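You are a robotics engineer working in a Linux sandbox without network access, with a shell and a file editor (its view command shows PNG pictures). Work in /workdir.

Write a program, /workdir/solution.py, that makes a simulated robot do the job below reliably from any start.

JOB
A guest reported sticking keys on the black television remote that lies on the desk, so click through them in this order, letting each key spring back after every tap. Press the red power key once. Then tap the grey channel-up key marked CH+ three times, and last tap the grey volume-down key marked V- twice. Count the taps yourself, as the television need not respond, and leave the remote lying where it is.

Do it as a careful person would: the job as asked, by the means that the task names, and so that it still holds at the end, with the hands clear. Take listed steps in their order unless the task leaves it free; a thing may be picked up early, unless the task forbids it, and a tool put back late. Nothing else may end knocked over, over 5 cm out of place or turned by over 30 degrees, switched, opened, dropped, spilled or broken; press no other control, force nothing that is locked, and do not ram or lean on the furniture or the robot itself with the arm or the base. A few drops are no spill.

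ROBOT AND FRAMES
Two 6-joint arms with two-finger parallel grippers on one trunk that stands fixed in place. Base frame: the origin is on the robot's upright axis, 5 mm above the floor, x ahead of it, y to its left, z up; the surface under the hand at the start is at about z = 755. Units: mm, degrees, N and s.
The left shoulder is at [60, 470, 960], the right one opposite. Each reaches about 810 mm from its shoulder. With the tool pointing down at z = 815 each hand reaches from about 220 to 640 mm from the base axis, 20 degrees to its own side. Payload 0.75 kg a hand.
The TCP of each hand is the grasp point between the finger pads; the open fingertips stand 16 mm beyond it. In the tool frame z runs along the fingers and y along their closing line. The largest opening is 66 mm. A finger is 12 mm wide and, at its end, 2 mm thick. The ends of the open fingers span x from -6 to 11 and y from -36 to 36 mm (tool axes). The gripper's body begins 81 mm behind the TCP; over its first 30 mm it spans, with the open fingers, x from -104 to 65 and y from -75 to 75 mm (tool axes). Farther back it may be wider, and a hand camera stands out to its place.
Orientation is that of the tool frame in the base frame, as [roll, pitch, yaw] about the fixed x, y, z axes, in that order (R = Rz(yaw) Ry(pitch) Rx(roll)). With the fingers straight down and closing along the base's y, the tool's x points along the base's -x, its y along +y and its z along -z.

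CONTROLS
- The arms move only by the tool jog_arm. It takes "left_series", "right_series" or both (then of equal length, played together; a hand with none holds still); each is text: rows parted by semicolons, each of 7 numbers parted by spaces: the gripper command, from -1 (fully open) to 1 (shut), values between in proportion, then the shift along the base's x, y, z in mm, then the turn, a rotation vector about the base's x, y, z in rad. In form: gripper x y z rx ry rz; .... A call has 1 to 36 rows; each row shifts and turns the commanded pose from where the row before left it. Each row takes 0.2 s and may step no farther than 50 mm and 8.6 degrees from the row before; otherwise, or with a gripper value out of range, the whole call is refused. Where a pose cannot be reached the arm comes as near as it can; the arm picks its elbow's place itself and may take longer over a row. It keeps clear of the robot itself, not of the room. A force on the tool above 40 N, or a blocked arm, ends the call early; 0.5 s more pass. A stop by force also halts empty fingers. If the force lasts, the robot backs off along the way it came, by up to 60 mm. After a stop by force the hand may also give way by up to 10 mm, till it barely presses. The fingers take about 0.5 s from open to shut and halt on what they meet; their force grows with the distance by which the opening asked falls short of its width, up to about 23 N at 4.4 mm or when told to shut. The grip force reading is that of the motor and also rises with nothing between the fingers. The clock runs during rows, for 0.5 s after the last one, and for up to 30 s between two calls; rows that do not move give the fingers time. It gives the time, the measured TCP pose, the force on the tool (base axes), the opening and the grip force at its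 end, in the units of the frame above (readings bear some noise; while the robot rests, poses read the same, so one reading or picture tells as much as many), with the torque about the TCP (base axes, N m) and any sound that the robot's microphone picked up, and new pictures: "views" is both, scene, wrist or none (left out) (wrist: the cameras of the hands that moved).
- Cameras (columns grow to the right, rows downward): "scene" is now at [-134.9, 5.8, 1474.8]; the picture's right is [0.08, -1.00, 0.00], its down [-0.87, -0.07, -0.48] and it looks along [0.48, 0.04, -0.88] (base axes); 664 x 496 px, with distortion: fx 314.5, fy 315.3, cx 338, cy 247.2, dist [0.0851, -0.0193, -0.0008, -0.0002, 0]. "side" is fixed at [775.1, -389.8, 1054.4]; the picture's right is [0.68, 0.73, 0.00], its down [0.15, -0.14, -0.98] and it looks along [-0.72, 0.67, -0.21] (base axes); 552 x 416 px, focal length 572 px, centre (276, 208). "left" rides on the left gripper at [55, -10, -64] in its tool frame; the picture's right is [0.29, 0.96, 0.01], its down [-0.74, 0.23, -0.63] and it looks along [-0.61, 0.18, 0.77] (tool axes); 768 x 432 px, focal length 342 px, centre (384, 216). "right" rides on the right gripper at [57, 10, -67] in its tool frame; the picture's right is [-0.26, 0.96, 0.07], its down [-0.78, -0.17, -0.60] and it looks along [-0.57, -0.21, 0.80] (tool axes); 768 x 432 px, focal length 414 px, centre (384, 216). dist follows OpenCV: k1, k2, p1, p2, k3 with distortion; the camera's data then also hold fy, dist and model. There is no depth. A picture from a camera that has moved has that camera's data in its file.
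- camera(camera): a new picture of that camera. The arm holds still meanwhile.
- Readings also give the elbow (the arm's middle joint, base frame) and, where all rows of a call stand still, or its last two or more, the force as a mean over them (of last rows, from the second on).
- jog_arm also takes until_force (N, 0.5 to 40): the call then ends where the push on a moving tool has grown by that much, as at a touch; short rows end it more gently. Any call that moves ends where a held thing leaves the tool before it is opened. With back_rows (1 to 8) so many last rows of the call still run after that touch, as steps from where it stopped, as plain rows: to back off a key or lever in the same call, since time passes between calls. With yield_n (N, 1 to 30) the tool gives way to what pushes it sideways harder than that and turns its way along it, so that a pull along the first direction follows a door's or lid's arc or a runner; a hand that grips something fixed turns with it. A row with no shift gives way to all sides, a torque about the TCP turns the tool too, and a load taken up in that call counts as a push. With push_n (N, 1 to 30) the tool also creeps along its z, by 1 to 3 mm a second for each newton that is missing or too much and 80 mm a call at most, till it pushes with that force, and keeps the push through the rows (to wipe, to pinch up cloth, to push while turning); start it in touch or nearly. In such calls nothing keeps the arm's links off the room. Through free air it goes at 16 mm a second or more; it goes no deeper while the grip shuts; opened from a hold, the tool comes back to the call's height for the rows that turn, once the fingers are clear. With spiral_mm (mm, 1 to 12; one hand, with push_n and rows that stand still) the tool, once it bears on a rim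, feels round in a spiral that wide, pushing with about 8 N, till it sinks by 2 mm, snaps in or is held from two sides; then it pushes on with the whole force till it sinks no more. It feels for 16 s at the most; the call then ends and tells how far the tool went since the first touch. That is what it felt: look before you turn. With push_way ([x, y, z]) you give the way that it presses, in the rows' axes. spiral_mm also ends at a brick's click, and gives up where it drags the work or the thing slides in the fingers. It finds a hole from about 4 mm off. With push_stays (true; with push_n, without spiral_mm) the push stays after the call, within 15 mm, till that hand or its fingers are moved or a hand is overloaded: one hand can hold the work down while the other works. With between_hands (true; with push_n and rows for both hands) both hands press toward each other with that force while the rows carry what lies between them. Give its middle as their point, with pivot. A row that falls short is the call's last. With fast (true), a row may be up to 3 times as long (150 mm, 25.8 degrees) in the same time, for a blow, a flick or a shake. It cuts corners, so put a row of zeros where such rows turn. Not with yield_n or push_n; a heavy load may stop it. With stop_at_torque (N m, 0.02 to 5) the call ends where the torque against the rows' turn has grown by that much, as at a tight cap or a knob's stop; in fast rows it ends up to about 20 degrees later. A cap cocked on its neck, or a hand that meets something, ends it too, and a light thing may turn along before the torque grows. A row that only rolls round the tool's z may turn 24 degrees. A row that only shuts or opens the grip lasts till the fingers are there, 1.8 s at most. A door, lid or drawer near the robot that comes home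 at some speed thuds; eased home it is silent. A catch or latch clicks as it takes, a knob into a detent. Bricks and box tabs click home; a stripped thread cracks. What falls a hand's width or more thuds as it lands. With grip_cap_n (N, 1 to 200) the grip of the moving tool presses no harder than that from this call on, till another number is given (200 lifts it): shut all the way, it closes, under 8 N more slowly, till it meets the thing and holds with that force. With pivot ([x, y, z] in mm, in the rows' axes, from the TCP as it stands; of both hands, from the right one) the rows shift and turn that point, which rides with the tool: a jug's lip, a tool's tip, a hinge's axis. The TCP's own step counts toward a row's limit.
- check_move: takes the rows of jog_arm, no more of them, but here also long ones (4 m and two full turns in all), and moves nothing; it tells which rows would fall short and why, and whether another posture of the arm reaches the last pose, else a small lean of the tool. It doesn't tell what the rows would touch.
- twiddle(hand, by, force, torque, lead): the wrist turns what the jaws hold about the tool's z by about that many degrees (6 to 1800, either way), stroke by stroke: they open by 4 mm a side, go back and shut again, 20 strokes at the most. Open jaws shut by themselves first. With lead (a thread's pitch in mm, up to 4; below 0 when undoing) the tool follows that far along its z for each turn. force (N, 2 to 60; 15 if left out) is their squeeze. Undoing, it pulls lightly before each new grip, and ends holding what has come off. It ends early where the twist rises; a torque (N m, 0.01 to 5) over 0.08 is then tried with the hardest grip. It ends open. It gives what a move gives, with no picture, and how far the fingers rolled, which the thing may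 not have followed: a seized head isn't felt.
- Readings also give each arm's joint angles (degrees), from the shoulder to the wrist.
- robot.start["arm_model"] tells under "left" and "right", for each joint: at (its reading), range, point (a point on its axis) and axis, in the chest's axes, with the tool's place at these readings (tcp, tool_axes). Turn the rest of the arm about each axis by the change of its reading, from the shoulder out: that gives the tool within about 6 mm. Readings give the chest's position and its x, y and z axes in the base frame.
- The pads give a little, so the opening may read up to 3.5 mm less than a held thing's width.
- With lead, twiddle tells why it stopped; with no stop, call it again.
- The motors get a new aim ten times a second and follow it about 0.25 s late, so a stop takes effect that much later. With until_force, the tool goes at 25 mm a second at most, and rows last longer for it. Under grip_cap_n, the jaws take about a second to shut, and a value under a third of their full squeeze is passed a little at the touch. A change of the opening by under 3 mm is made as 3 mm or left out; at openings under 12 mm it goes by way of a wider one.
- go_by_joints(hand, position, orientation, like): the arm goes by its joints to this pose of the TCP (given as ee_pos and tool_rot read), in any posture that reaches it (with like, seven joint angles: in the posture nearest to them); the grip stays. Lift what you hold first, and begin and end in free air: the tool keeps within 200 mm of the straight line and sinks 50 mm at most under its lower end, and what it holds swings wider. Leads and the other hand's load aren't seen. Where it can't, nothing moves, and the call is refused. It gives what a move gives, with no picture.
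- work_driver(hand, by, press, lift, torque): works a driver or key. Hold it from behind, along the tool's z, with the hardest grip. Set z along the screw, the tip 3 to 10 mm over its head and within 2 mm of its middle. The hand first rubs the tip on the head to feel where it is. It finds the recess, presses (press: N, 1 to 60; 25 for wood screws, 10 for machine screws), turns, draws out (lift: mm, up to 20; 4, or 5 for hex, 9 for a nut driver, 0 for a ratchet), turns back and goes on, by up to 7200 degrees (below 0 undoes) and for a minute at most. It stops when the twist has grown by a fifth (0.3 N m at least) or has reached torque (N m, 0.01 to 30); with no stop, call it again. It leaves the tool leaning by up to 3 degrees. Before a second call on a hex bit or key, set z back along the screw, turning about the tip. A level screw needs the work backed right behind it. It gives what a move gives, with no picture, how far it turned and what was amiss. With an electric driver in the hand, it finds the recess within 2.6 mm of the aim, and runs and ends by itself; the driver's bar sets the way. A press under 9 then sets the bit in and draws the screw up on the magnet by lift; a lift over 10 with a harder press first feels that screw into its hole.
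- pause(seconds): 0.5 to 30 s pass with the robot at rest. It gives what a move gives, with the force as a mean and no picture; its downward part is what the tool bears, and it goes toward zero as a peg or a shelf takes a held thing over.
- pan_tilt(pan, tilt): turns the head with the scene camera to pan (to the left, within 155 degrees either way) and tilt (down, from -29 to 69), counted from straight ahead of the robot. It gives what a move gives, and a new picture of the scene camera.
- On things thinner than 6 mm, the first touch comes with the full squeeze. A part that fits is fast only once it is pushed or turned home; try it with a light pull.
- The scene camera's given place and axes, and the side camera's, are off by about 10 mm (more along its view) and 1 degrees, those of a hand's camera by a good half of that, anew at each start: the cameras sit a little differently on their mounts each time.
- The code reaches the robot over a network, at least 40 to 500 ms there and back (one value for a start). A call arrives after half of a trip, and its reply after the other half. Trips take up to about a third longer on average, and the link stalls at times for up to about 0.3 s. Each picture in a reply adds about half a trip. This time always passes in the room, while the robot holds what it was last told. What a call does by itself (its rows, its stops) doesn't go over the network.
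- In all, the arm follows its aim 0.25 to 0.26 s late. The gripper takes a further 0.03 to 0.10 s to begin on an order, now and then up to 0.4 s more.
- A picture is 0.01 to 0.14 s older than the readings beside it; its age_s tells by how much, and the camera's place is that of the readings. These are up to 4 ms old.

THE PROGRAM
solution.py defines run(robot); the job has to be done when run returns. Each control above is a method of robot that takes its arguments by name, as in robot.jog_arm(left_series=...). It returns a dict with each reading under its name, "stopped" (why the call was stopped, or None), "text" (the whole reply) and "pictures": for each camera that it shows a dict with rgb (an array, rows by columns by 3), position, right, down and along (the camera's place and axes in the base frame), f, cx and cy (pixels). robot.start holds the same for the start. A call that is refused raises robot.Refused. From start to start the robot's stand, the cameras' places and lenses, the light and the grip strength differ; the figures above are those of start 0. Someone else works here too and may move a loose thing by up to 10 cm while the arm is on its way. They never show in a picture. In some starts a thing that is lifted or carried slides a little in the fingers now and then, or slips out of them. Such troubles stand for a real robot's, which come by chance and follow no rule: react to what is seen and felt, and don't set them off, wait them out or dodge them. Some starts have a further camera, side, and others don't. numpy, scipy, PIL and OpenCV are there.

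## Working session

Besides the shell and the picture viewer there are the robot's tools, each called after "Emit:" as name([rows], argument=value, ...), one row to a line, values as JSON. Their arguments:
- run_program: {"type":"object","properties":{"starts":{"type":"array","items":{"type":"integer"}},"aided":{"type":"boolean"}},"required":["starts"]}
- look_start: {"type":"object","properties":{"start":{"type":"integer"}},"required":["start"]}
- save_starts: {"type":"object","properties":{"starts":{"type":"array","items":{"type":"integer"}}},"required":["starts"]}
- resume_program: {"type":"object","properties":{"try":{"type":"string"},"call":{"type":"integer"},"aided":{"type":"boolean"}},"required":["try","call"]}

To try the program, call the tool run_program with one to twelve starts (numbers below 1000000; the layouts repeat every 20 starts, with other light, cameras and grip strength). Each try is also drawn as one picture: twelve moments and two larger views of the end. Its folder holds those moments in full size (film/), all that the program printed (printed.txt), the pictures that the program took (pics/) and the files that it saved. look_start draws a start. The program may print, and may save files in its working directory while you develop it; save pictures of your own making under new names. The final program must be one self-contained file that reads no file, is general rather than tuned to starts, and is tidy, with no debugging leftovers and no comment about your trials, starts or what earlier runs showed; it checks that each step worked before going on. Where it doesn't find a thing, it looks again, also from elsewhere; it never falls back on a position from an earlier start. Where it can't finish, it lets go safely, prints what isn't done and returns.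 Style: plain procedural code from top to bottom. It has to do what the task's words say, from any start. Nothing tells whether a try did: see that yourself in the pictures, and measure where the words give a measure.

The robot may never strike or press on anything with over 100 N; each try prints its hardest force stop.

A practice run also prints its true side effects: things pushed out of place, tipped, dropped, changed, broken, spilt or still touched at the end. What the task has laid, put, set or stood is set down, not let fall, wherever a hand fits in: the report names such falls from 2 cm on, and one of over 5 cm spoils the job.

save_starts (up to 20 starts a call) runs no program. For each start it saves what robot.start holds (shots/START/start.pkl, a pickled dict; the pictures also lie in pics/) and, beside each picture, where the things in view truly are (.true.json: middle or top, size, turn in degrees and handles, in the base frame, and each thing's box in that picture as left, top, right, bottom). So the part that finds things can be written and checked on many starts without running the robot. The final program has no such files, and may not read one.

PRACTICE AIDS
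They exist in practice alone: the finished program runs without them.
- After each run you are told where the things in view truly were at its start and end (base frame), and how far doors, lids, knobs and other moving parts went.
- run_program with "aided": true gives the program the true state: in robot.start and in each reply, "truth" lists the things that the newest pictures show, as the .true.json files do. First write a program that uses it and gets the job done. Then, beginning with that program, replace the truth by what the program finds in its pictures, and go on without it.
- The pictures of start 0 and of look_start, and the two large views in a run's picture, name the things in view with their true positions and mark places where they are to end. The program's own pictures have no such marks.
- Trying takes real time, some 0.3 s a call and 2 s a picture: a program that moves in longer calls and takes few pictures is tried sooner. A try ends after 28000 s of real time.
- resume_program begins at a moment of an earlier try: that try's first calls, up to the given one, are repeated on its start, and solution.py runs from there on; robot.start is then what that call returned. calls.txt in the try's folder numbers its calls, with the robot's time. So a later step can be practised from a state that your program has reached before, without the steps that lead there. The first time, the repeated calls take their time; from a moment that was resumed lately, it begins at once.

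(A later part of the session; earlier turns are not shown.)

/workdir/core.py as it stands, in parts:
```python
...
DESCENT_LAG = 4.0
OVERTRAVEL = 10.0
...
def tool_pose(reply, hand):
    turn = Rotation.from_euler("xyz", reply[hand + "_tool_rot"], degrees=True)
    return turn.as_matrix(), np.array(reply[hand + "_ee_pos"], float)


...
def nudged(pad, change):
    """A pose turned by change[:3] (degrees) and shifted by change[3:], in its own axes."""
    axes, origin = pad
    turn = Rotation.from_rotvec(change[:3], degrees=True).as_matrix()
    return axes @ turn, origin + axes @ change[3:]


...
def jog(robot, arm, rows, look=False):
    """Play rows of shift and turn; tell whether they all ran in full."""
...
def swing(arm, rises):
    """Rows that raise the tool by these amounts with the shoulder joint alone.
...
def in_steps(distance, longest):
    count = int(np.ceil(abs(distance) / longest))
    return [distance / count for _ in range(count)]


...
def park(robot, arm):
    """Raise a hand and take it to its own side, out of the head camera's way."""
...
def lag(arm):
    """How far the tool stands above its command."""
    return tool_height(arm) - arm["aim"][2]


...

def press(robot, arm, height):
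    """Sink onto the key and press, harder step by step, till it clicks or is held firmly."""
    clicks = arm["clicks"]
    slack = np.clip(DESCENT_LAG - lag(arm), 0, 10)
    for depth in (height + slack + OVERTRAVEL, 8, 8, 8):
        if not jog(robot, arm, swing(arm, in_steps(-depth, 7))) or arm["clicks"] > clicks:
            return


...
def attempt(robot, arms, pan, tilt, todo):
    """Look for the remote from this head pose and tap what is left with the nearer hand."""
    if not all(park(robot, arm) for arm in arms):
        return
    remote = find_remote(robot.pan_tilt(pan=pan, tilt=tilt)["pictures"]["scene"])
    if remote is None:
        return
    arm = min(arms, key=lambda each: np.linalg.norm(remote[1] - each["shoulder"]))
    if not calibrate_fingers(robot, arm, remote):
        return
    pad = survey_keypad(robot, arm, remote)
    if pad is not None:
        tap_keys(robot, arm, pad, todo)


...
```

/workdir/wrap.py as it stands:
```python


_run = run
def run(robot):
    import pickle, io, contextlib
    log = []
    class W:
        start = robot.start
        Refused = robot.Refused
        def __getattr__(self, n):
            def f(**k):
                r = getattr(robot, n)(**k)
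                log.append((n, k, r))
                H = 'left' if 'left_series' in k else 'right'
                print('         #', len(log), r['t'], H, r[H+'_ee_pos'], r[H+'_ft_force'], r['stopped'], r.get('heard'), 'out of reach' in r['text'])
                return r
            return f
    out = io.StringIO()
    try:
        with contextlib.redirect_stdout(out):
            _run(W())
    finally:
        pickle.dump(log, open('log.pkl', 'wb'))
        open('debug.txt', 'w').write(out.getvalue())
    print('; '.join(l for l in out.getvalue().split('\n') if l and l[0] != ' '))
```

View /workdir/runs/008_start53/film.png

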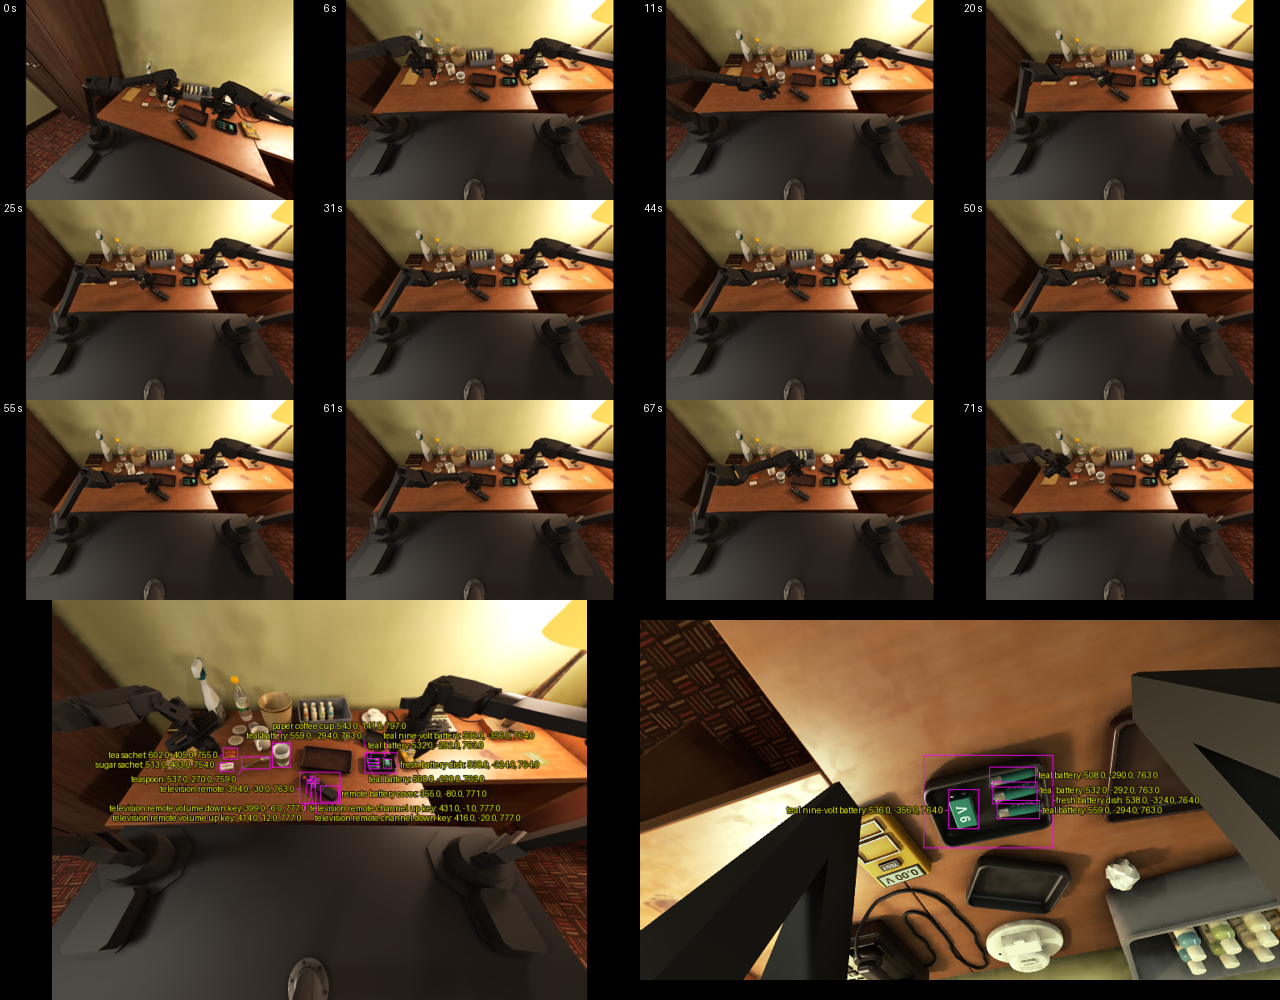

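```bash
cd /workdir && python3 - <<'E'
s=open('core.py').read()
s=s.replace('''    """Sink onto the key and press, harder step by step, till it clicks or is held firmly."""
    clicks = arm["clicks"]
    slack = np.clip(DESCENT_LAG - lag(arm), 0, 10)
    for depth in (height + slack + OVERTRAVEL, 8, 8, 8):
        if not jog(robot, arm, swing(arm, in_steps(-depth, 7))) or arm["clicks"] > clicks:
            return
''','''    """Press the key, harder step by step, till it clicks; tell whether the push grew firm."""
    clicks, free_lag = arm["clicks"], lag(arm)
    slack = np.clip(DESCENT_LAG - free_lag, 0, 10)
    for depth in (height + slack + OVERTRAVEL, 7, 7, 7):
        if not jog(robot, arm, swing(arm, in_steps(-depth, 7))) or arm["clicks"] > clicks:
            break
    return lag(arm) > free_lag + 2 * OVERTRAVEL
''')
s=s.replace('''        press(robot, arm, height)
        firm = lag(arm) > 2 * OVERTRAVEL
''','''        firm = press(robot, arm, height)
''')
s=s.replace("if not all(park(robot, arm) for arm in arms):","if not all([park(robot, arm) for arm in arms]):")
open('core.py','w').write(s)
E
cat > faults.py <<'E'


_find, _hover, _press = find_remote, hover, press
N = dict(find=0, hover=0, press=0)
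def find_remote(p):
    r = _find(p); N['find'] += 1
    if N['find'] == 1:
        d = np.array([-70, 70 * np.sign(r[1][1]), 0]) if r[1][0] > 420 else np.array([80, 60, 0])
        print('FAULT rough', d); return r[0], r[1] + d
    return r
def hover(robot, arm, pad, name):
    N['hover'] += 1
    if N['hover'] == 3:
        print('FAULT pad far'); pad = nudged(pad, np.array([0, 0, 20, 60, -50, 0.]))
    if N['hover'] == 6:
        print('FAULT pad one row'); pad = nudged(pad, np.array([0, 0, 0, 0, -24, 0.]))
    return _hover(robot, arm, pad, name)
def press(robot, arm, height):
    N['press'] += 1; c = arm['clicks']
    if N['press'] == 3:
        class Deaf:
            def jog_arm(self, **k):
                return {**robot.jog_arm(**k), 'heard': None}
        print('FAULT deaf'); return _press(Deaf(), arm, height)
    if N['press'] == 4:
        print('FAULT height'); return _press(robot, arm, height - 9)
    return _press(robot, arm, height)
E
cat core.py faults.py wrap.py > solution.py; python3 -c "import solution"
```

```text
(no output)
```

Emit:
run_program(starts=[62,66,72,74,79])

```text
start 62: the program ran to its end; ended at 102 s after 50 calls; force stops 0; side effects: none; picture: runs/009_start62/film.png
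truly, at the start (base frame, mm): television remote power key middle [398.0, 129.0, 776.0], slid to -0.0 (shut 0.0, open 2.0); television remote channel up key middle [398.0, 94.0, 776.0], slid to -0.0 (shut 0.0, open 2.0); television remote volume down key middle [365.0, 89.0, 776.0], slid to -0.0 (shut 0.0, open 2.0); remote battery cover middle [323.0, 14.0, 770.0], turned to -0.0 degrees (shut 0.0, open 115.0); television remote channel down key middle [383.0, 75.0, 776.0], slid to -0.0 (shut 0.0, open 2.0); paper coffee cup middle [513.0, 241.0, 796.0], turned -101.0 degrees; television remote middle [361.0, 65.0, 762.0], turned -37.0 degrees; teaspoon middle [485.0, 374.0, 758.0], turned -89.0 degrees; television remote volume up key middle [380.0, 108.0, 776.0], slid to -0.0 (shut 0.0, open 2.0); teal battery middle [504.0, -180.0, 762.0], turned -87.0 degrees; teal battery middle [529.0, -180.0, 762.0], turned -87.0 degrees; teal battery middle [555.0, -180.0, 762.0], turned -92.0 degrees; sugar sachet middle [468.0, 499.0, 753.0], turned -68.0 degrees; fresh battery dish middle [537.0, -211.0, 763.0], turned -89.0 degrees; amenity tray middle [566.0, 38.0, 761.0], turned -86.0 degrees; teal nine-volt battery middle [537.0, -242.0, 763.0], turned -179.0 degrees
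truly, at the end (base frame, mm): television remote power key middle [400.0, 127.0, 776.0], slid to -0.0 (shut 0.0, open 2.0); television remote channel up key middle [400.0, 92.0, 776.0], slid to -0.0 (shut 0.0, open 2.0); television remote volume down key middle [368.0, 87.0, 776.0], slid to -0.0 (shut 0.0, open 2.0); paper coffee cup middle [513.0, 241.0, 796.0], turned -101.0 degrees; television remote volume up key middle [382.0, 106.0, 776.0], slid to -0.0 (shut 0.0, open 2.0); teaspoon middle [485.0, 374.0, 758.0], turned -89.0 degrees; television remote channel down key middle [385.0, 73.0, 776.0], slid to -0.0 (shut 0.0, open 2.0); teal battery middle [504.0, -180.0, 762.0], turned -87.0 degrees; television remote middle [363.0, 62.0, 762.0], turned -38.0 degrees; teal nine-volt battery middle [537.0, -242.0, 763.0], turned -179.0 degrees; fresh battery dish middle [537.0, -211.0, 763.0], turned -89.0 degrees; teal battery middle [529.0, -180.0, 762.0], turned -87.0 degrees; battery tester test key middle [558.0, -363.0, 773.0], slid to -0.0 (shut 0.0, open 2.0); battery tester middle [541.0, -373.0, 763.0], turned -59.0 degrees; teal battery middle [555.0, -180.0, 762.0], turned -92.0 degrees; sugar sachet middle [468.0, 499.0, 753.0], turned -68.0 degrees
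truly, parts that move: television remote power key slides from 0 (shut) to 2 (open) mm: -0 at the start, -0 to 2.5 on the way, -0 at the end; television remote channel up key slides from 0 (shut) to 2 (open) mm: -0 at the start, -0 to 2.5 on the way, -0 at the end; television remote volume down key slides from 0 (shut) to 2 (open) mm: -0 at the start, -0 to 2.5 on the way, -0 at the end; remote battery cover turns from 0 (shut) to 115 (open) degrees: -0 at the start, -0 to -0 on the way, -0 at the end; television remote channel down key slides from 0 (shut) to 2 (open) mm: -0 at the start, -0 to -0 on the way, -0 at the end; television remote volume up key slides from 0 (shut) to 2 (open) mm: -0 at the start, -0 to -0 on the way, -0 at the end; battery tester test key slides from 0 (shut) to 2 (open) mm: -0 at the start, -0 to -0 on the way, -0 at the end
FAULT rough [80 60  0]; Tapped I/O; Tapped CH+; FAULT pad far; FAULT deaf; Tapped CH+ firmly, but heard no click; FAULT height; Tapped CH+; Tapped V-; FAULT pad one row; Tapped V-; All taps made.; Clicks heard: 5

start 66: the program ran to its end; ended at 77 s after 49 calls; force stops 1, the hardest at 40 N; side effects: none; picture: runs/009_start66/film.png
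truly, at the start (base frame, mm): television remote power key middle [483.0, 27.0, 794.0], slid to -0.0 (shut 0.0, open 2.0); television remote channel up key middle [483.0, -8.0, 794.0], slid to -0.0 (shut 0.0, open 2.0); television remote volume down key middle [451.0, -14.0, 794.0], slid to -0.0 (shut 0.0, open 2.0); television remote volume up key middle [465.0, 5.0, 794.0], slid to -0.0 (shut 0.0, open 2.0); remote battery cover middle [408.0, -88.0, 787.0], turned to -0.0 degrees (shut 0.0, open 115.0); television remote channel down key middle [468.0, -27.0, 794.0], slid to -0.0 (shut 0.0, open 2.0); television remote middle [446.0, -38.0, 780.0], turned -37.0 degrees; paper coffee cup middle [633.0, 110.0, 813.0], turned -151.0 degrees; teaspoon middle [640.0, 243.0, 775.0], turned -108.0 degrees; teal battery middle [570.0, -284.0, 779.0], turned -117.0 degrees; teal battery middle [590.0, -296.0, 779.0], turned -117.0 degrees; teal nine-volt battery middle [567.0, -352.0, 781.0], turned 151.0 degrees; fresh battery dish middle [582.0, -325.0, 780.0], turned -119.0 degrees; teal battery middle [611.0, -308.0, 779.0], turned -122.0 degrees; amenity tray middle [655.0, -106.0, 779.0], turned -93.0 degrees; sugar sachet middle [628.0, 379.0, 771.0], turned -100.0 degrees
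truly, at the end (base frame, mm): television remote power key middle [483.0, 27.0, 794.0], slid to -0.0 (shut 0.0, open 2.0); television remote channel up key middle [483.0, -8.0, 794.0], slid to -0.0 (shut 0.0, open 2.0); television remote volume down key middle [451.0, -14.0, 794.0], slid to -0.0 (shut 0.0, open 2.0); television remote volume up key middle [465.0, 5.0, 794.0], slid to -0.0 (shut 0.0, open 2.0); television remote channel down key middle [468.0, -28.0, 794.0], slid to -0.0 (shut 0.0, open 2.0); television remote middle [446.0, -38.0, 780.0], turned -37.0 degrees; remote battery cover middle [408.0, -88.0, 787.0], turned to -0.0 degrees (shut 0.0, open 115.0); paper coffee cup middle [633.0, 110.0, 813.0], turned -151.0 degrees; amenity tray middle [655.0, -106.0, 779.0], turned -93.0 degrees; teaspoon middle [640.0, 243.0, 775.0], turned -108.0 degrees; water glass middle [760.0, 95.0, 813.0], turned 169.0 degrees; teal battery middle [570.0, -284.0, 779.0], turned -117.0 degrees; hotel mug middle [740.0, 210.0, 812.0], turned -151.0 degrees; teal battery middle [590.0, -296.0, 779.0], turned -117.0 degrees; sugar sachet middle [628.0, 379.0, 771.0], turned -100.0 degrees; fresh battery dish middle [582.0, -325.0, 780.0], turned -119.0 degrees
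truly, parts that move: television remote power key slides from 0 (shut) to 2 (open) mm: -0 at the start, -0 to 2.5 on the way, -0 at the end; television remote channel up key slides from 0 (shut) to 2 (open) mm: -0 at the start, -0 to -0 on the way, -0 at the end; television remote volume down key slides from 0 (shut) to 2 (open) mm: -0 at the start, -0 to -0 on the way, -0 at the end; television remote volume up key slides from 0 (shut) to 2 (open) mm: -0 at the start, -0 to -0 on the way, -0 at the end; remote battery cover turns from 0 (shut) to 115 (open) degrees: -0 at the start, -0 to -0 on the way, -0 at the end; television remote channel down key slides from 0 (shut) to 2 (open) mm: -0 at the start, -0 to -0 on the way, -0 at the end; battery tester test key slides from 0 (shut) to 2 (open) mm: -0 at the start, -0 to -0 on the way, -0 at the end
FAULT rough [-70. -70.   0.]; Tapped I/O; FAULT pad far; Not done: the right hand is not back at its side; Not done: CH+, CH+, CH+, V-, V-; Clicks heard: 1

start 72: the program ran to its end; ended at 71 s after 41 calls; force stops 0; side effects: none; picture: runs/009_start72/film.png
truly, at the start (base frame, mm): television remote power key middle [391.0, -24.0, 781.0], slid to -0.0 (shut 0.0, open 2.0); television remote channel up key middle [359.0, -38.0, 781.0], slid to -0.0 (shut 0.0, open 2.0); television remote volume down key middle [340.0, -11.0, 781.0], slid to -0.0 (shut 0.0, open 2.0); paper coffee cup middle [454.0, 179.0, 801.0], turned -42.0 degrees; television remote volume up key middle [364.0, -17.0, 781.0], slid to -0.0 (shut 0.0, open 2.0); television remote channel down key middle [335.0, -33.0, 781.0], slid to -0.0 (shut 0.0, open 2.0); remote battery cover middle [255.0, -2.0, 775.0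], turned to -0.0 degrees (shut 0.0, open 115.0); television remote middle [316.0, -17.0, 767.0], turned -104.0 degrees; teal battery middle [462.0, -229.0, 767.0], turned -80.0 degrees; teal battery middle [486.0, -226.0, 767.0], turned -79.0 degrees; teaspoon middle [431.0, 307.0, 763.0], turned -111.0 degrees; fresh battery dish middle [498.0, -256.0, 768.0], turned -82.0 degrees; teal battery middle [512.0, -222.0, 767.0], turned -84.0 degrees; teal nine-volt battery middle [502.0, -288.0, 768.0], turned -172.0 degrees; amenity tray middle [514.0, -12.0, 766.0], turned -100.0 degrees; water glass middle [592.0, 187.0, 801.0], turned -139.0 degrees
truly, at the end (base frame, mm): television remote power key middle [391.0, -26.0, 781.0], slid to -0.0 (shut 0.0, open 2.0); television remote channel up key middle [358.0, -39.0, 781.0], slid to -0.0 (shut 0.0, open 2.0); television remote volume down key middle [340.0, -12.0, 781.0], slid to -0.0 (shut 0.0, open 2.0); teaspoon middle [431.0, 307.0, 763.0], turned -111.0 degrees; paper coffee cup middle [454.0, 179.0, 801.0], turned -42.0 degrees; teal battery middle [462.0, -229.0, 767.0], turned -80.0 degrees; teal battery middle [486.0, -226.0, 767.0], turned -79.0 degrees; teal nine-volt battery middle [502.0, -288.0, 768.0], turned -172.0 degrees; sugar sachet middle [404.0, 417.0, 758.0], turned -93.0 degrees; fresh battery dish middle [498.0, -256.0, 768.0], turned -82.0 degrees; teal battery middle [512.0, -222.0, 767.0], turned -84.0 degrees; hotel mug middle [545.0, 300.0, 800.0], turned -112.0 degrees; tea sachet middle [492.0, 437.0, 759.0], turned -83.0 degrees; television remote channel down key middle [335.0, -34.0, 781.0], slid to -0.0 (shut 0.0, open 2.0); battery tester middle [525.0, -429.0, 768.0],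 turned -78.0 degrees; battery tester test key middle [545.0, -425.0, 778.0], slid to -0.0 (shut 0.0, open 2.0)
truly, parts that move: television remote power key slides from 0 (shut) to 2 (open) mm: -0 at the start, -0 to 2.5 on the way, -0 at the end; television remote channel up key slides from 0 (shut) to 2 (open) mm: -0 at the start, -0 to 2.5 on the way, -0 at the end; television remote volume down key slides from 0 (shut) to 2 (open) mm: -0 at the start, -0 to 2.5 on the way, -0 at the end; television remote volume up key slides from 0 (shut) to 2 (open) mm: -0 at the start, -0 to -0 on the way, -0 at the end; television remote channel down key slides from 0 (shut) to 2 (open) mm: -0 at the start, -0 to -0 on the way, -0 at the end; remote battery cover turns from 0 (shut) to 115 (open) degrees: -0 at the start, -0 to -0 on the way, -0 at the end; battery tester test key slides from 0 (shut) to 2 (open) mm: -0 at the start, -0 to -0 on the way, -0 at the end
FAULT rough [80 60  0]; Tapped I/O; Tapped CH+; FAULT pad far; FAULT deaf; Tapped CH+ firmly, but heard no click; FAULT height; Tapped CH+; Tapped V-; FAULT pad one row; Tapped V-; All taps made.; Clicks heard: 5

start 74: the program ran to its end; ended at 71 s after 48 calls; force stops 0; side effects: none; picture: runs/009_start74/film.png
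truly, at the start (base frame, mm): television remote power key middle [517.0, -21.0, 787.0], slid to -0.0 (shut 0.0, open 2.0); television remote channel up key middle [482.0, -21.0, 787.0], slid to -0.0 (shut 0.0, open 2.0); television remote volume down key middle [476.0, 11.0, 787.0], slid to -0.0 (shut 0.0, open 2.0); remote battery cover middle [401.0, 53.0, 780.0], turned to -0.0 degrees (shut 0.0, open 115.0); television remote channel down key middle [463.0, -6.0, 787.0], slid to -0.0 (shut 0.0, open 2.0); television remote volume up key middle [495.0, -3.0, 787.0], slid to -0.0 (shut 0.0, open 2.0); television remote middle [452.0, 16.0, 773.0], turned -127.0 degrees; paper coffee cup middle [606.0, 192.0, 807.0], turned -43.0 degrees; teal battery middle [596.0, -197.0, 772.0], turned -106.0 degrees; teal battery middle [619.0, -206.0, 772.0], turned -106.0 degrees; fresh battery dish middle [616.0, -238.0, 774.0], turned -109.0 degrees; teal nine-volt battery middle [606.0, -268.0, 774.0], turned 161.0 degrees; teaspoon middle [582.0, 329.0, 768.0], turned -71.0 degrees; teal battery middle [643.0, -214.0, 772.0], turned -111.0 degrees; amenity tray middle [665.0, -23.0, 772.0], turned -99.0 degrees
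truly, at the end (base frame, mm): television remote power key middle [517.0, -21.0, 787.0], slid to -0.0 (shut 0.0, open 2.0); television remote channel up key middle [482.0, -21.0, 787.0], slid to -0.0 (shut 0.0, open 2.0); television remote volume down key middle [476.0, 11.0, 787.0], slid to -0.0 (shut 0.0, open 2.0); television remote volume up key middle [495.0, -3.0, 787.0], slid to -0.0 (shut 0.0, open 2.0); television remote channel down key middle [463.0, -6.0, 787.0], slid to -0.0 (shut 0.0, open 2.0); television remote middle [452.0, 16.0, 773.0], turned -127.0 degrees; remote battery cover middle [401.0, 53.0, 780.0], turned to -0.0 degrees (shut 0.0, open 115.0); amenity tray middle [665.0, -23.0, 772.0], turned -99.0 degrees; paper coffee cup middle [606.0, 192.0, 807.0], turned -43.0 degrees; teal battery middle [596.0, -197.0, 772.0], turned -106.0 degrees; teal battery middle [619.0, -206.0, 772.0], turned -106.0 degrees; teal battery middle [643.0, -214.0, 772.0], turned -111.0 degrees; fresh battery dish middle [616.0, -238.0, 774.0], turned -109.0 degrees; teal nine-volt battery middle [606.0, -268.0, 774.0], turned 161.0 degrees; water glass middle [739.0, 192.0, 806.0], turned 145.0 degrees; crumpled paper ball middle [782.0, -132.0, 778.0], turned -129.0 degrees
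truly, parts that move: television remote power key slides from 0 (shut) to 2 (open) mm: -0 at the start, -0 to -0 on the way, -0 at the end; television remote channel up key slides from 0 (shut) to 2 (open) mm: -0 at the start, -0 to -0 on the way, -0 at the end; television remote volume down key slides from 0 (shut) to 2 (open) mm: -0 at the start, -0 to -0 on the way, -0 at the end; remote battery cover turns from 0 (shut) to 115 (open) degrees: -0 at the start, -0 to -0 on the way, -0 at the end; television remote channel down key slides from 0 (shut) to 2 (open) mm: -0 at the start, -0 to -0 on the way, -0 at the end; television remote volume up key slides from 0 (shut) to 2 (open) mm: -0 at the start, -0 to -0 on the way, -0 at the end
FAULT rough [-70.  70.   0.]; Not done: the left hand is not back at its side; Not done: I/O, CH+, CH+, CH+, V-, V-; Clicks heard: 0

start 79: the program ran to its end; ended at 75 s after 41 calls; force stops 0; side effects: none; picture: runs/009_start79/film.png
truly, at the start (base frame, mm): television remote power key middle [516.0, 33.0, 785.0], slid to -0.0 (shut 0.0, open 2.0); television remote channel up key middle [488.0, 13.0, 785.0], slid to -0.0 (shut 0.0, open 2.0); television remote volume down key middle [465.0, 35.0, 785.0], slid to -0.0 (shut 0.0, open 2.0); television remote channel down key middle [464.0, 13.0, 785.0], slid to -0.0 (shut 0.0, open 2.0); remote battery cover middle [379.0, 25.0, 778.0], turned to -0.0 degrees (shut 0.0, open 115.0); television remote middle [442.0, 24.0, 771.0], turned -91.0 degrees; television remote volume up key middle [489.0, 35.0, 785.0], slid to -0.0 (shut 0.0, open 2.0); teal battery middle [575.0, -222.0, 770.0], turned -71.0 degrees; teal battery middle [598.0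, -216.0, 770.0], turned -71.0 degrees; teal battery middle [622.0, -209.0, 770.0], turned -76.0 degrees; fresh battery dish middle [613.0, -243.0, 771.0], turned -74.0 degrees; teal nine-volt battery middle [622.0, -273.0, 772.0], turned -164.0 degrees; paper coffee cup middle [604.0, 211.0, 805.0], turned -71.0 degrees; teaspoon middle [586.0, 340.0, 767.0], turned -115.0 degrees; amenity tray middle [666.0, 21.0, 771.0], turned -63.0 degrees; hotel mug middle [683.0, 324.0, 804.0], turned -142.0 degrees
truly, at the end (base frame, mm): television remote power key middle [518.0, 32.0, 785.0], slid to -0.0 (shut 0.0, open 2.0); television remote channel up key middle [490.0, 11.0, 785.0], slid to -0.0 (shut 0.0, open 2.0); television remote volume down key middle [466.0, 33.0, 785.0], slid to -0.0 (shut 0.0, open 2.0); teal battery middle [575.0, -222.0, 770.0], turned -71.0 degrees; teaspoon middle [586.0, 340.0, 767.0], turned -115.0 degrees; paper coffee cup middle [604.0, 211.0, 805.0], turned -71.0 degrees; remote battery cover middle [381.0, 24.0, 778.0], turned to -0.0 degrees (shut 0.0, open 115.0); teal battery middle [598.0, -216.0, 770.0], turned -71.0 degrees; television remote volume up key middle [490.0, 33.0, 785.0], slid to -0.0 (shut 0.0, open 2.0); fresh battery dish middle [613.0, -243.0, 771.0], turned -74.0 degrees; teal nine-volt battery middle [622.0, -273.0, 772.0], turned -164.0 degrees; sugar sachet middle [556.0, 467.0, 762.0], turned -82.0 degrees; television remote channel down key middle [466.0, 11.0, 785.0], slid to -0.0 (shut 0.0, open 2.0); television remote middle [444.0, 23.0, 771.0], turned -91.0 degrees; teal battery middle [622.0, -209.0, 770.0], turned -76.0 degrees; hotel mug middle [683.0, 324.0, 804.0], turned -142.0 degrees
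truly, parts that move: television remote power key slides from 0 (shut) to 2 (open) mm: -0 at the start, -0 to 2.5 on the way, -0 at the end; television remote channel up key slides from 0 (shut) to 2 (open) mm: -0 at the start, -0 to 2.5 on the way, -0 at the end; television remote volume down key slides from 0 (shut) to 2 (open) mm: -0 at the start, -0 to 2.5 on the way, -0 at the end; television remote channel down key slides from 0 (shut) to 2 (open) mm: -0 at the start, -0 to -0 on the way, -0 at the end; remote battery cover turns from 0 (shut) to 115 (open) degrees: -0 at the start, -0 to -0 on the way, -0 at the end; television remote volume up key slides from 0 (shut) to 2 (open) mm: -0 at the start, -0 to -0 on the way, -0 at the end
FAULT rough [-70.  70.   0.]; Tapped I/O; Tapped CH+; FAULT pad far; FAULT deaf; Tapped CH+ firmly, but heard no click; FAULT height; Tapped CH+; Tapped V-; FAULT pad one row; Tapped V-; All taps made.; Clicks heard: 5
```

```bash
cd /workdir && python3 - <<'E'
import pickle,numpy as np
for s,H,a,b in ((66,'right',7,17),(74,'left',7,14)):
    log=pickle.load(open(f'runs/009_start{s}/log.pkl','rb'))
    for i,(n,k,r) in list(enumerate(log,1))[a-1:b]:
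        ser=k.get(H+'_series')
        rows=np.array([[float(v) for v in x.split()] for x in ser.split(';')]) if ser else None
        print(s,i,len(rows),rows[:,1:4].sum(0).round(0),r[H+'_ee_pos'],r[H+'_ft_force'],r[H+'_joint angles'],'|',r['stopped'],'|',[l[:330] for l in r['text'].split('\n') if not l.startswith(('left_','right_','t:','chest','head p'))])
E
grep hover runs/009_start66/debug.txt runs/009_start74/debug.txt -h
```

```text
66 7 12 [131. 217.  40.] [394.4, -60.2, 903.9] [-12.1, -16.0, -0.8] [51.1, 23.5, 0.0, 91.2, -1.2, 40.9, 93.0] | None | ["right joints allow a turn about the tool's z of: [80.0, -260.0]"]
66 8 13 [ 78.  89. -65.] [472.0, 32.5, 838.5] [-13.9, -15.9, 1.6] [50.9, 61.1, 0.0, 33.5, -0.8, 68.2, 91.6] | None | ["right joints allow a turn about the tool's z of: [80.0, -260.0]"]
66 9 7 [  0.   0. 141.] [472.7, 33.1, 898.0] [-8.5, -8.9, 0.8] [50.9, 64.9, 0.0, 14.5, -0.8, 83.4, 91.5] | None | ['right hand out of reach, approached as far as the arm can: row 4 (row 4: the arm is stretched; short by 19.0 mm and 0.0 degrees)', "right joints allow a turn about the tool's z of: [80.0, -260.0]"]
66 10 4 [ 0.  0. 82.] [471.6, 31.4, 908.2] [-5.6, -7.2, 1.4] [50.9, 64.2, 0.0, 13.9, -0.8, 84.7, 91.5] | None | ['right hand out of reach, approached as far as the arm can: row 1 (row 1: the arm is stretched; short by 11.0 mm and 0.0 degrees)', "right joints allow a turn about the tool's z of: [80.0, -260.0]"]
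66 11 4 [ 0.  0. 72.] [470.1, 29.8, 915.7] [-5.4, -5.0, 2.4] [50.9, 64.0, 0.0, 12.8, -0.8, 86.1, 91.4] | None | ['right hand out of reach, approached as far as the arm can: row 1 (row 1: the arm is stretched; short by 10.0 mm and 0.0 degrees)', "right joints allow a turn about the tool's z of: [80.0, -260.0]"]
66 12 3 [ 0.  0. 64.] [469.8, 29.4, 916.2] [-1.6, -2.4, 0.7] [50.9, 64.1, 0.0, 12.4, -0.8, 86.5, 91.4] | None | ['right hand out of reach, approached as far as the arm can: row 1 (row 1: the arm is stretched; short by 18.0 mm and 0.0 degrees)', "right joints allow a turn about the tool's z of: [80.0, -260.0]"]
66 13 3 [ 0.  0. 64.] [467.2, 26.3, 906.8] [3.0, 3.0, -5.5] [50.9, 65.1, 0.0, 11.9, -0.7, 87.8, 91.4] | None | ['right hand out of reach, approached as far as the arm can: row 1 (row 1: the arm is stretched; short by 11.0 mm and 0.0 degrees)', "right joints allow a turn about the tool's z of: [80.0, -260.0]"]
66 14 4 [ 0.  0. 73.] [466.7, 25.9, 916.2] [6.3, 8.2, -4.3] [50.9, 63.5, 0.0, 13.5, -0.7, 87.3, 91.4] | None | ['right hand out of reach, approached as far as the arm can: row 1 (row 1: the arm is stretched; short by 10.0 mm and 0.0 degrees)', "right joints allow a turn about the tool's z of: [80.0, -260.0]"]
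66 15 3 [ 0.  0. 64.] [465.8, 24.6, 918.7] [-3.3, -4.4, -6.6] [50.9, 61.8, 0.0, 16.2, -0.7, 86.3, 91.4] | None | ['right hand out of reach, approached as far as the arm can: row 1 (row 1: the arm is stretched; short by 19.0 mm and 0.0 degrees)', "right joints allow a turn about the tool's z of: [80.0, -260.0]"]
66 16 3 [ 0.  0. 61.] [465.6, 24.3, 920.5] [1.3, 3.4, -5.4] [50.9, 61.9, 0.0, 15.8, -0.7, 86.7, 91.4] | None | ['right hand out of reach, approached as far as the arm can: row 1 (row 1: the arm is stretched; short by 18.0 mm and 0.0 degrees)', "right joints allow a turn about the tool's z of: [80.0, -260.0]"]
66 17 3 [ 0.  0. 59.] [464.5, 23.2, 922.9] [-1.6, -1.4, -7.3] [50.9, 61.7, 0.0, 15.6, -0.7, 87.4, 91.4] | None | ['right hand out of reach, approached as far as the arm can: row 1 (row 1: the arm is stretched; short by 15.0 mm and 0.0 degrees)', "right joints allow a turn about the tool's z of: [80.0, -260.0]"]
74 7 12 [ 140. -208.   40.] [426.1, 59.0, 903.7] [-11.4, 15.5, -0.3] [48.7, 27.1, 0.0, 85.5, -1.7, 42.6, 93.1] | None | ["left joints allow a turn about the tool's z of: [270.0, -80.0]"]
74 8 3 [-33. -31.   0.] [395.0, 28.2, 904.1] [-11.5, 16.4, -0.3] [54.0, 27.9, 0.0, 84.0, -4.6, 43.5, 99.9] | None | ["left joints allow a turn about the tool's z of: [270.0, -70.0]"]
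74 9 14 [113. -56. -66.] [507.9, -37.8, 901.4] [-10.7, 10.4, -0.4] [48.9, 65.0, 0.0, 15.5, -0.9, 74.6, 91.9] | None | ['left hand out of reach, approached as far as the arm can: row 7 (row 7: the arm is stretched; short by 6.0 mm and 0.0 degrees)', "left joints allow a turn about the tool's z of: [260.0, -80.0]"]
74 10 4 [ 0.  0. 79.] [507.3, -35.6, 891.6] [2.4, -3.6, -4.9] [48.8, 67.4, 0.0, 12.2, -0.9, 76.8, 91.9] | None | ['left hand out of reach, approached as far as the arm can: row 1 (row 1: the arm is stretched; short by 11.0 mm and 0.0 degrees)', "left joints allow a turn about the tool's z of: [260.0, -80.0]"]
74 11 5 [ 0.  0. 88.] [505.4, -33.8, 890.4] [3.3, -4.3, -6.8] [48.8, 67.3, 0.0, 12.3, -0.9, 77.5, 91.9] | None | ['left hand out of reach, approached as far as the arm can: row 1 (row 1: the arm is stretched; short by 10.0 mm and 0.0 degrees)', "left joints allow a turn about the tool's z of: [260.0, -80.0]"]
74 12 5 [ 0.  0. 90.] [504.3, -32.6, 901.5] [0.1, -1.3, -6.5] [48.8, 66.8, 0.0, 11.3, -0.9, 78.9, 91.9] | None | ['left hand out of reach, approached as far as the arm can: row 1 (row 1: the arm is stretched; short by 10.0 mm and 0.0 degrees)', "left joints allow a turn about the tool's z of: [260.0, -80.0]"]
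74 13 4 [ 0.  0. 78.] [503.4, -31.2, 903.5] [1.3, -2.5, -7.4] [48.8, 66.5, 0.0, 11.4, -0.9, 79.4, 91.8] | None | ['left hand out of reach, approached as far as the arm can: row 1 (row 1: the arm is stretched; short by 15.0 mm and 0.0 degrees)', "left joints allow a turn about the tool's z of: [260.0, -80.0]"]
74 14 4 [ 0.  0. 76.] [503.2, -31.1, 908.3] [1.6, -1.4, -8.6] [48.8, 66.2, 0.0, 11.2, -0.9, 79.6, 91.8] | None | ['left hand out of reach, approached as far as the arm can: row 1 (row 1: the arm is stretched; short by 15.0 mm and 0.0 degrees)', "left joints allow a turn about the tool's z of: [260.0, -80.0]"]
   hover I/O 0 [84.8 97.8  0. ] 94.4 lag -0.6
   hover I/O 0 [15.9 20.2  0. ] 102.1 lag 5.9
   hover I/O 1 [9.3 0.4 0. ] 38.5 lag 10.3
   hover I/O 2 [ 4.8 -1.7  0. ] 20.7 lag 6.6
   hover I/O 3 [-0.8 -0.8  0. ] 23.2 lag 9.5
   hover I/O 4 [-0.5  0.2  0. ] 14.8 lag 8.7
   hover CH+ 0 [  2.1 -35.4   0. ] 16.9 lag -28.3
   hover I/O 0 [119.2 -64.6   0. ] 95.3 lag -0.4
   hover I/O 0 [ 27.6 -20.8   0. ] 123.4 lag 25.7
   hover I/O 1 [ 4.8 -6.8  0. ] 59.2 lag 28.2
   hover I/O 2 [8.8 0.5 0. ] 40.1 lag 46.2
```

```bash
cd /workdir && python3 - <<'E'
import pickle,numpy as np
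s,H=66,'right'
log=pickle.load(open(f'runs/009_start{s}/log.pkl','rb'))
j=[i for i,(n,k,r) in enumerate(log) if r['stopped']][0]
for i,(n,k,r) in list(enumerate(log,1))[j-9:j+3]:
    ser=k.get(H+'_series')
    if not ser: continue
    rows=np.array([[float(v) for v in x.split()] for x in ser.split(';')])
    print(s,i,len(rows),rows[:,1:4].sum(0).round(0),r[H+'_ee_pos'],r[H+'_ft_force'],r[H+'_joint angles'][1:4:2],'|',r['stopped'],r.get('heard'))
print(log[j][2]['text'][:400])
E
grep "remote" runs/009_start66/debug.txt
cat > solution.py <<'E'
def run(robot):
    for rows in ("-1 0 0 10 0 0 0; -1 0 10 0 0 0 0", "; ".join(["-1 40 -20 0 0 0 0"] * 12)):
        r = robot.check_move(left_series=rows)
        print({k: (str(v)[:500]) for k, v in r.items()})
E
```

```text
66 28 3 [0. 0. 0.] [335.3, -204.1, 876.3] [-7.8, -6.9, 1.5] [3.0, 128.4] | None None
66 29 12 [131. 217.  40.] [469.4, 9.3, 910.4] [-17.6, -22.7, -3.1] [43.8, 54.5] | None None
66 30 9 [ 10.  13. -67.] [479.4, 26.0, 848.1] [5.9, 3.4, 5.4] [58.0, 38.0] | None None
66 31 4 [  7.  -2. -14.] [482.4, 25.7, 830.2] [-18.5, -20.9, 0.6] [62.1, 33.0] | None None
66 32 4 [ 5. -2. -1.] [488.0, 24.4, 832.5] [-9.1, -9.6, 2.5] [62.9, 31.0] | None None
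66 33 4 [-2. -2. -7.] [486.6, 22.8, 824.6] [7.8, 9.2, 5.4] [63.1, 32.1] | None None
66 34 4 [ -4.  -4. -25.] [483.7, 20.0, 808.7] [3.7, 4.4, 7.4] [64.0, 33.2] | None None
66 35 1 [-1. -1. -7.] [483.6, 20.0, 807.5] [4.5, 6.7, 11.3] [64.0, 33.5] | None click
66 36 3 [10. 11. 71.] [486.7, 23.0, 826.9] [-3.6, -3.9, -7.9] [63.5, 30.9] | None None
66 37 7 [ -0. -38. -16.] [490.4, 20.6, 854.1] [-24.1, -28.2, -0.9] [59.0, 35.1] | stopped in row 3 (right hand): the force on the tool passed its limit at 40 N (the readings are from after the stop); the commanded pose is now the measured one None
66 38 6 [  0.   0. 126.] [490.2, 21.9, 924.4] [-6.4, -8.2, 2.0] [63.0, 13.6] | None None
66 39 3 [ 0.  0. 56.] [488.3, 19.5, 929.7] [-4.0, -4.3, 1.6] [62.9, 12.6] | None None
t: 66.2
left_ee_pos: [332.1, 287.3, 1018.1]
left_tool_rot: [179.6, -0.8, 179.9]
left_ft_force: [-5.5, 4.6, -5.5]
left_wrist_torque: [-0.17, -0.36, 0.0]
left_opening: 66.0
left_grasp_force: 0.0
left_joint angles: [33.8, -4.7, 0.0, 103.6, 0.1, 82.1, 33.6]
left_elbow: [89.0, 451.1, 1263.9]
right_ee_pos: [490.4, 20.6, 854.1]
right_tool_rot: [160.8, 0.3, 138.7]
right_ft_force: [-24.1, -28.2, -0.9]
righ
   remote [468.  -9. 785.] 320.0 0.51
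   remote [468.  -9. 785.] 320.0 0.52
```

Emit:
run_program(starts=[0], aided=true)

```text
start 0: the program ran to its end; ended at 0 s after 2 calls; force stops 0; side effects: none; picture: runs/010_start0/film.png
truly, at the start (base frame, mm): television remote power key middle [445.0, 52.0, 780.0], slid to -0.0 (shut 0.0, open 2.0); television remote channel up key middle [427.0, 22.0, 780.0], slid to -0.0 (shut 0.0, open 2.0); television remote volume down key middle [396.0, 33.0, 780.0], slid to -0.0 (shut 0.0, open 2.0); remote battery cover middle [322.0, -10.0, 774.0], turned to -0.0 degrees (shut 0.0, open 115.0); television remote channel down key middle [405.0, 13.0, 780.0], slid to -0.0 (shut 0.0, open 2.0); television remote middle [380.0, 14.0, 766.0], turned -67.0 degrees; television remote volume up key middle [418.0, 42.0, 780.0], slid to -0.0 (shut 0.0, open 2.0); teal battery middle [528.0, -227.0, 766.0], turned -86.0 degrees; amenity tray middle [565.0, -23.0, 766.0], turned -108.0 degrees; teal battery middle [552.0, -227.0, 766.0], turned -86.0 degrees; paper coffee cup middle [527.0, 176.0, 800.0], turned -51.0 degrees; teal battery middle [578.0, -226.0, 766.0], turned -91.0 degrees; fresh battery dish middle [560.0, -258.0, 767.0], turned -89.0 degrees; teal nine-volt battery middle [561.0, -290.0, 767.0], turned -179.0 degrees; teaspoon middle [517.0, 315.0, 762.0], turned -77.0 degrees; crumpled paper ball middle [704.0, -144.0, 771.0], turned -171.0 degrees
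truly, at the end (base frame, mm): television remote power key middle [445.0, 52.0, 780.0], slid to -0.0 (shut 0.0, open 2.0); television remote channel up key middle [427.0, 22.0, 780.0], slid to -0.0 (shut 0.0, open 2.0); television remote volume down key middle [396.0, 33.0, 780.0], slid to -0.0 (shut 0.0, open 2.0); remote battery cover middle [322.0, -10.0, 774.0], turned to -0.0 degrees (shut 0.0, open 115.0); television remote channel down key middle [405.0, 13.0, 780.0], slid to -0.0 (shut 0.0, open 2.0); television remote middle [380.0, 14.0, 766.0], turned -67.0 degrees; television remote volume up key middle [418.0, 42.0, 780.0], slid to -0.0 (shut 0.0, open 2.0); teal battery middle [528.0, -227.0, 766.0], turned -86.0 degrees; amenity tray middle [565.0, -23.0, 766.0], turned -108.0 degrees; teal battery middle [552.0, -227.0, 766.0], turned -86.0 degrees; paper coffee cup middle [527.0, 176.0, 800.0], turned -51.0 degrees; teal battery middle [578.0, -226.0, 766.0], turned -91.0 degrees; fresh battery dish middle [560.0, -258.0, 767.0], turned -89.0 degrees; teal nine-volt battery middle [561.0, -290.0, 767.0], turned -179.0 degrees; teaspoon middle [517.0, 315.0, 762.0], turned -77.0 degrees; crumpled paper ball middle [704.0, -144.0, 771.0], turned -171.0 degrees
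truly, parts that move: television remote power key slides from 0 (shut) to 2 (open) mm: -0 at the start, -0 to -0 on the way, -0 at the end; television remote channel up key slides from 0 (shut) to 2 (open) mm: -0 at the start, -0 to -0 on the way, -0 at the end; television remote volume down key slides from 0 (shut) to 2 (open) mm: -0 at the start, -0 to -0 on the way, -0 at the end; remote battery cover turns from 0 (shut) to 115 (open) degrees: -0 at the start, -0 to -0 on the way, -0 at the end; television remote channel down key slides from 0 (shut) to 2 (open) mm: -0 at the start, -0 to -0 on the way, -0 at the end; television remote volume up key slides from 0 (shut) to 2 (open) mm: -0 at the start, -0 to -0 on the way, -0 at the end
{'stopped': 'None', 'text': 'every row is in reach', 'every row is in reach': '', 'truth': "[{'name': 'television remote power key', 'centre': [445.0, 52.0, 780.0], 'handles': [[445.0, 52.0, 783.0]], 'moves': 'slides', 'axis': [0.0, 0.0, -1.0], 'now': -0.0, 'shut_open': [0.0, 2.0]}, {'name': 'television remote channel up key', 'centre': [427.0, 22.0, 780.0], 'handles': [[427.0, 22.0, 783.0]], 'moves': 'slides', 'axis': [0.0, 0.0, -1.0], 'now': -0.0, 'shut_open': [0.0, 2.0]}, {'name': 'television remote volume down key', 'centre': [396.0, 33.0, 780.0], 'handles': [[396.0, 33.0, 783.0]],", 'pictures': '{}'}
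{'stopped': 'None', 'text': 'left hand would fall short: row 4, 5, 6, 7, 8, 9, 10, 11, 12 (row 4: the arm is stretched; short by 46.0 mm and 0.0 degrees; no clear posture reaches the last pose from here)', 'left hand would fall short': 'row 4, 5, 6, 7, 8, 9, 10, 11, 12 (row 4: the arm is stretched; short by 46.0 mm and 0.0 degrees; no clear posture reaches the last pose from here)', 'truth': "[{'name': 'television remote power key', 'centre': [445.0, 52.0, 780.0], 'handles': [[445.0, 52.0, 783.0]], 'moves': 'slides', 'axis': [0.0, 0.0, -1.0], 'now': -0.0, 'shut_open': [0.0, 2.0]}, {'name': 'television remote channel up key', 'centre': [427.0, 22.0, 780.0], 'handles': [[427.0, 22.0, 783.0]], 'moves': 'slides', 'axis': [0.0, 0.0, -1.0], 'now': -0.0, 'shut_open': [0.0, 2.0]}, {'name': 'television remote volume down key', 'centre': [396.0, 33.0, 780.0], 'handles': [[396.0, 33.0, 783.0]],", 'pictures': '{}'}
```

```bash
cd /workdir && cat > elbow.py <<'E'
import pickle,numpy as np,glob,sys
import core as C
for d in sorted(sum((glob.glob(a) for a in sys.argv[1:]),[])):
    log=[l for l in pickle.load(open(d+'/log.pkl','rb')) if l[0]=='jog_arm']
    cl=[(k,r) for n,k,r in log if r.get('heard')]
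    if not cl: continue
    H='left' if 'left_series' in cl[0][0] else 'right'; sh=np.array([60,470 if H=='left' else -470])
    k,r=min(cl,key=lambda e:e[1][H+'_joint angles'][3])
    R,p=C.tool_pose(r,H); tip=p+R@C.TIP; dd=np.linalg.norm(tip[:2]-sh); lean=np.arccos(-R[2,2])
    F,e=max((np.linalg.norm(r[H+'_ft_force']),r[H+'_joint angles'][3]) for n,k,r in log)
    print(d[-8:],H[0],'d',round(dd),'lean',round(np.degrees(lean)),'wrist',round(dd-216*np.sin(lean)),'elbow',r[H+'_joint angles'][3],'maxF',round(F),'at',e)
E
python3 elbow.py 'runs/008_*' runs/009_start66 runs/007_start4[4689]; python3 -c "
import pickle;m=pickle.load(open('/workdir/shots/0/start.pkl','rb'))['arm_model']['left'];print(m['point'],m['tcp'],m['range'])"
```

```text
_start44 r d 657 lean 26 wrist 563 elbow 53.8 maxF 25 at 53.8
_start46 l d 639 lean 20 wrist 567 elbow 51.6 maxF 27 at 52.2
_start48 r d 635 lean 17 wrist 570 elbow 49.6 maxF 31 at 49.7
_start49 r d 602 lean 17 wrist 540 elbow 64.6 maxF 20 at 66.8
_start42 l d 506 lean 11 wrist 463 elbow 91.2 maxF 21 at 91.5
_start50 l d 573 lean 15 wrist 517 elbow 73.3 maxF 23 at 78.7
_start51 l d 582 lean 14 wrist 531 elbow 68.2 maxF 25 at 72.6
_start52 r d 555 lean 14 wrist 503 elbow 78.5 maxF 22 at 83.2
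_start53 l d 597 lean 14 wrist 546 elbow 62.2 maxF 24 at 62.5
_start54 r d 642 lean 20 wrist 570 elbow 50.3 maxF 29 at 50.3
_start55 l d 624 lean 16 wrist 565 elbow 52.6 maxF 27 at 54.1
_start56 l d 616 lean 15 wrist 561 elbow 55.3 maxF 23 at 55.9
_start57 r d 545 lean 13 wrist 496 elbow 81.1 maxF 20 at 82.1
_start58 r d 572 lean 14 wrist 522 elbow 71.8 maxF 21 at 80.9
_start59 r d 679 lean 27 wrist 582 elbow 43.1 maxF 27 at 45.4
_start60 l d 579 lean 14 wrist 527 elbow 69.9 maxF 21 at 70.2
_start66 r d 652 lean 16 wrist 593 elbow 33.5 maxF 37 at 35.1
[[60.0, 470.0, -48.0], [60.0, 470.0, 0.0], [60.0, 470.0, 0.0], [125.1, 391.6, 288.4], [252.8, 237.9, 296.7], [316.7, 161.1, 300.9], [315.8, 162.1, 196.1]] [315.0, 163.0, 101.1] [[-175.0, 175.0], [-104.0, 70.0], [0.0, 0.0], [2.0, 178.0], [-175.0, 175.0], [-105.0, 126.0], [-175.0, 175.0]]
```

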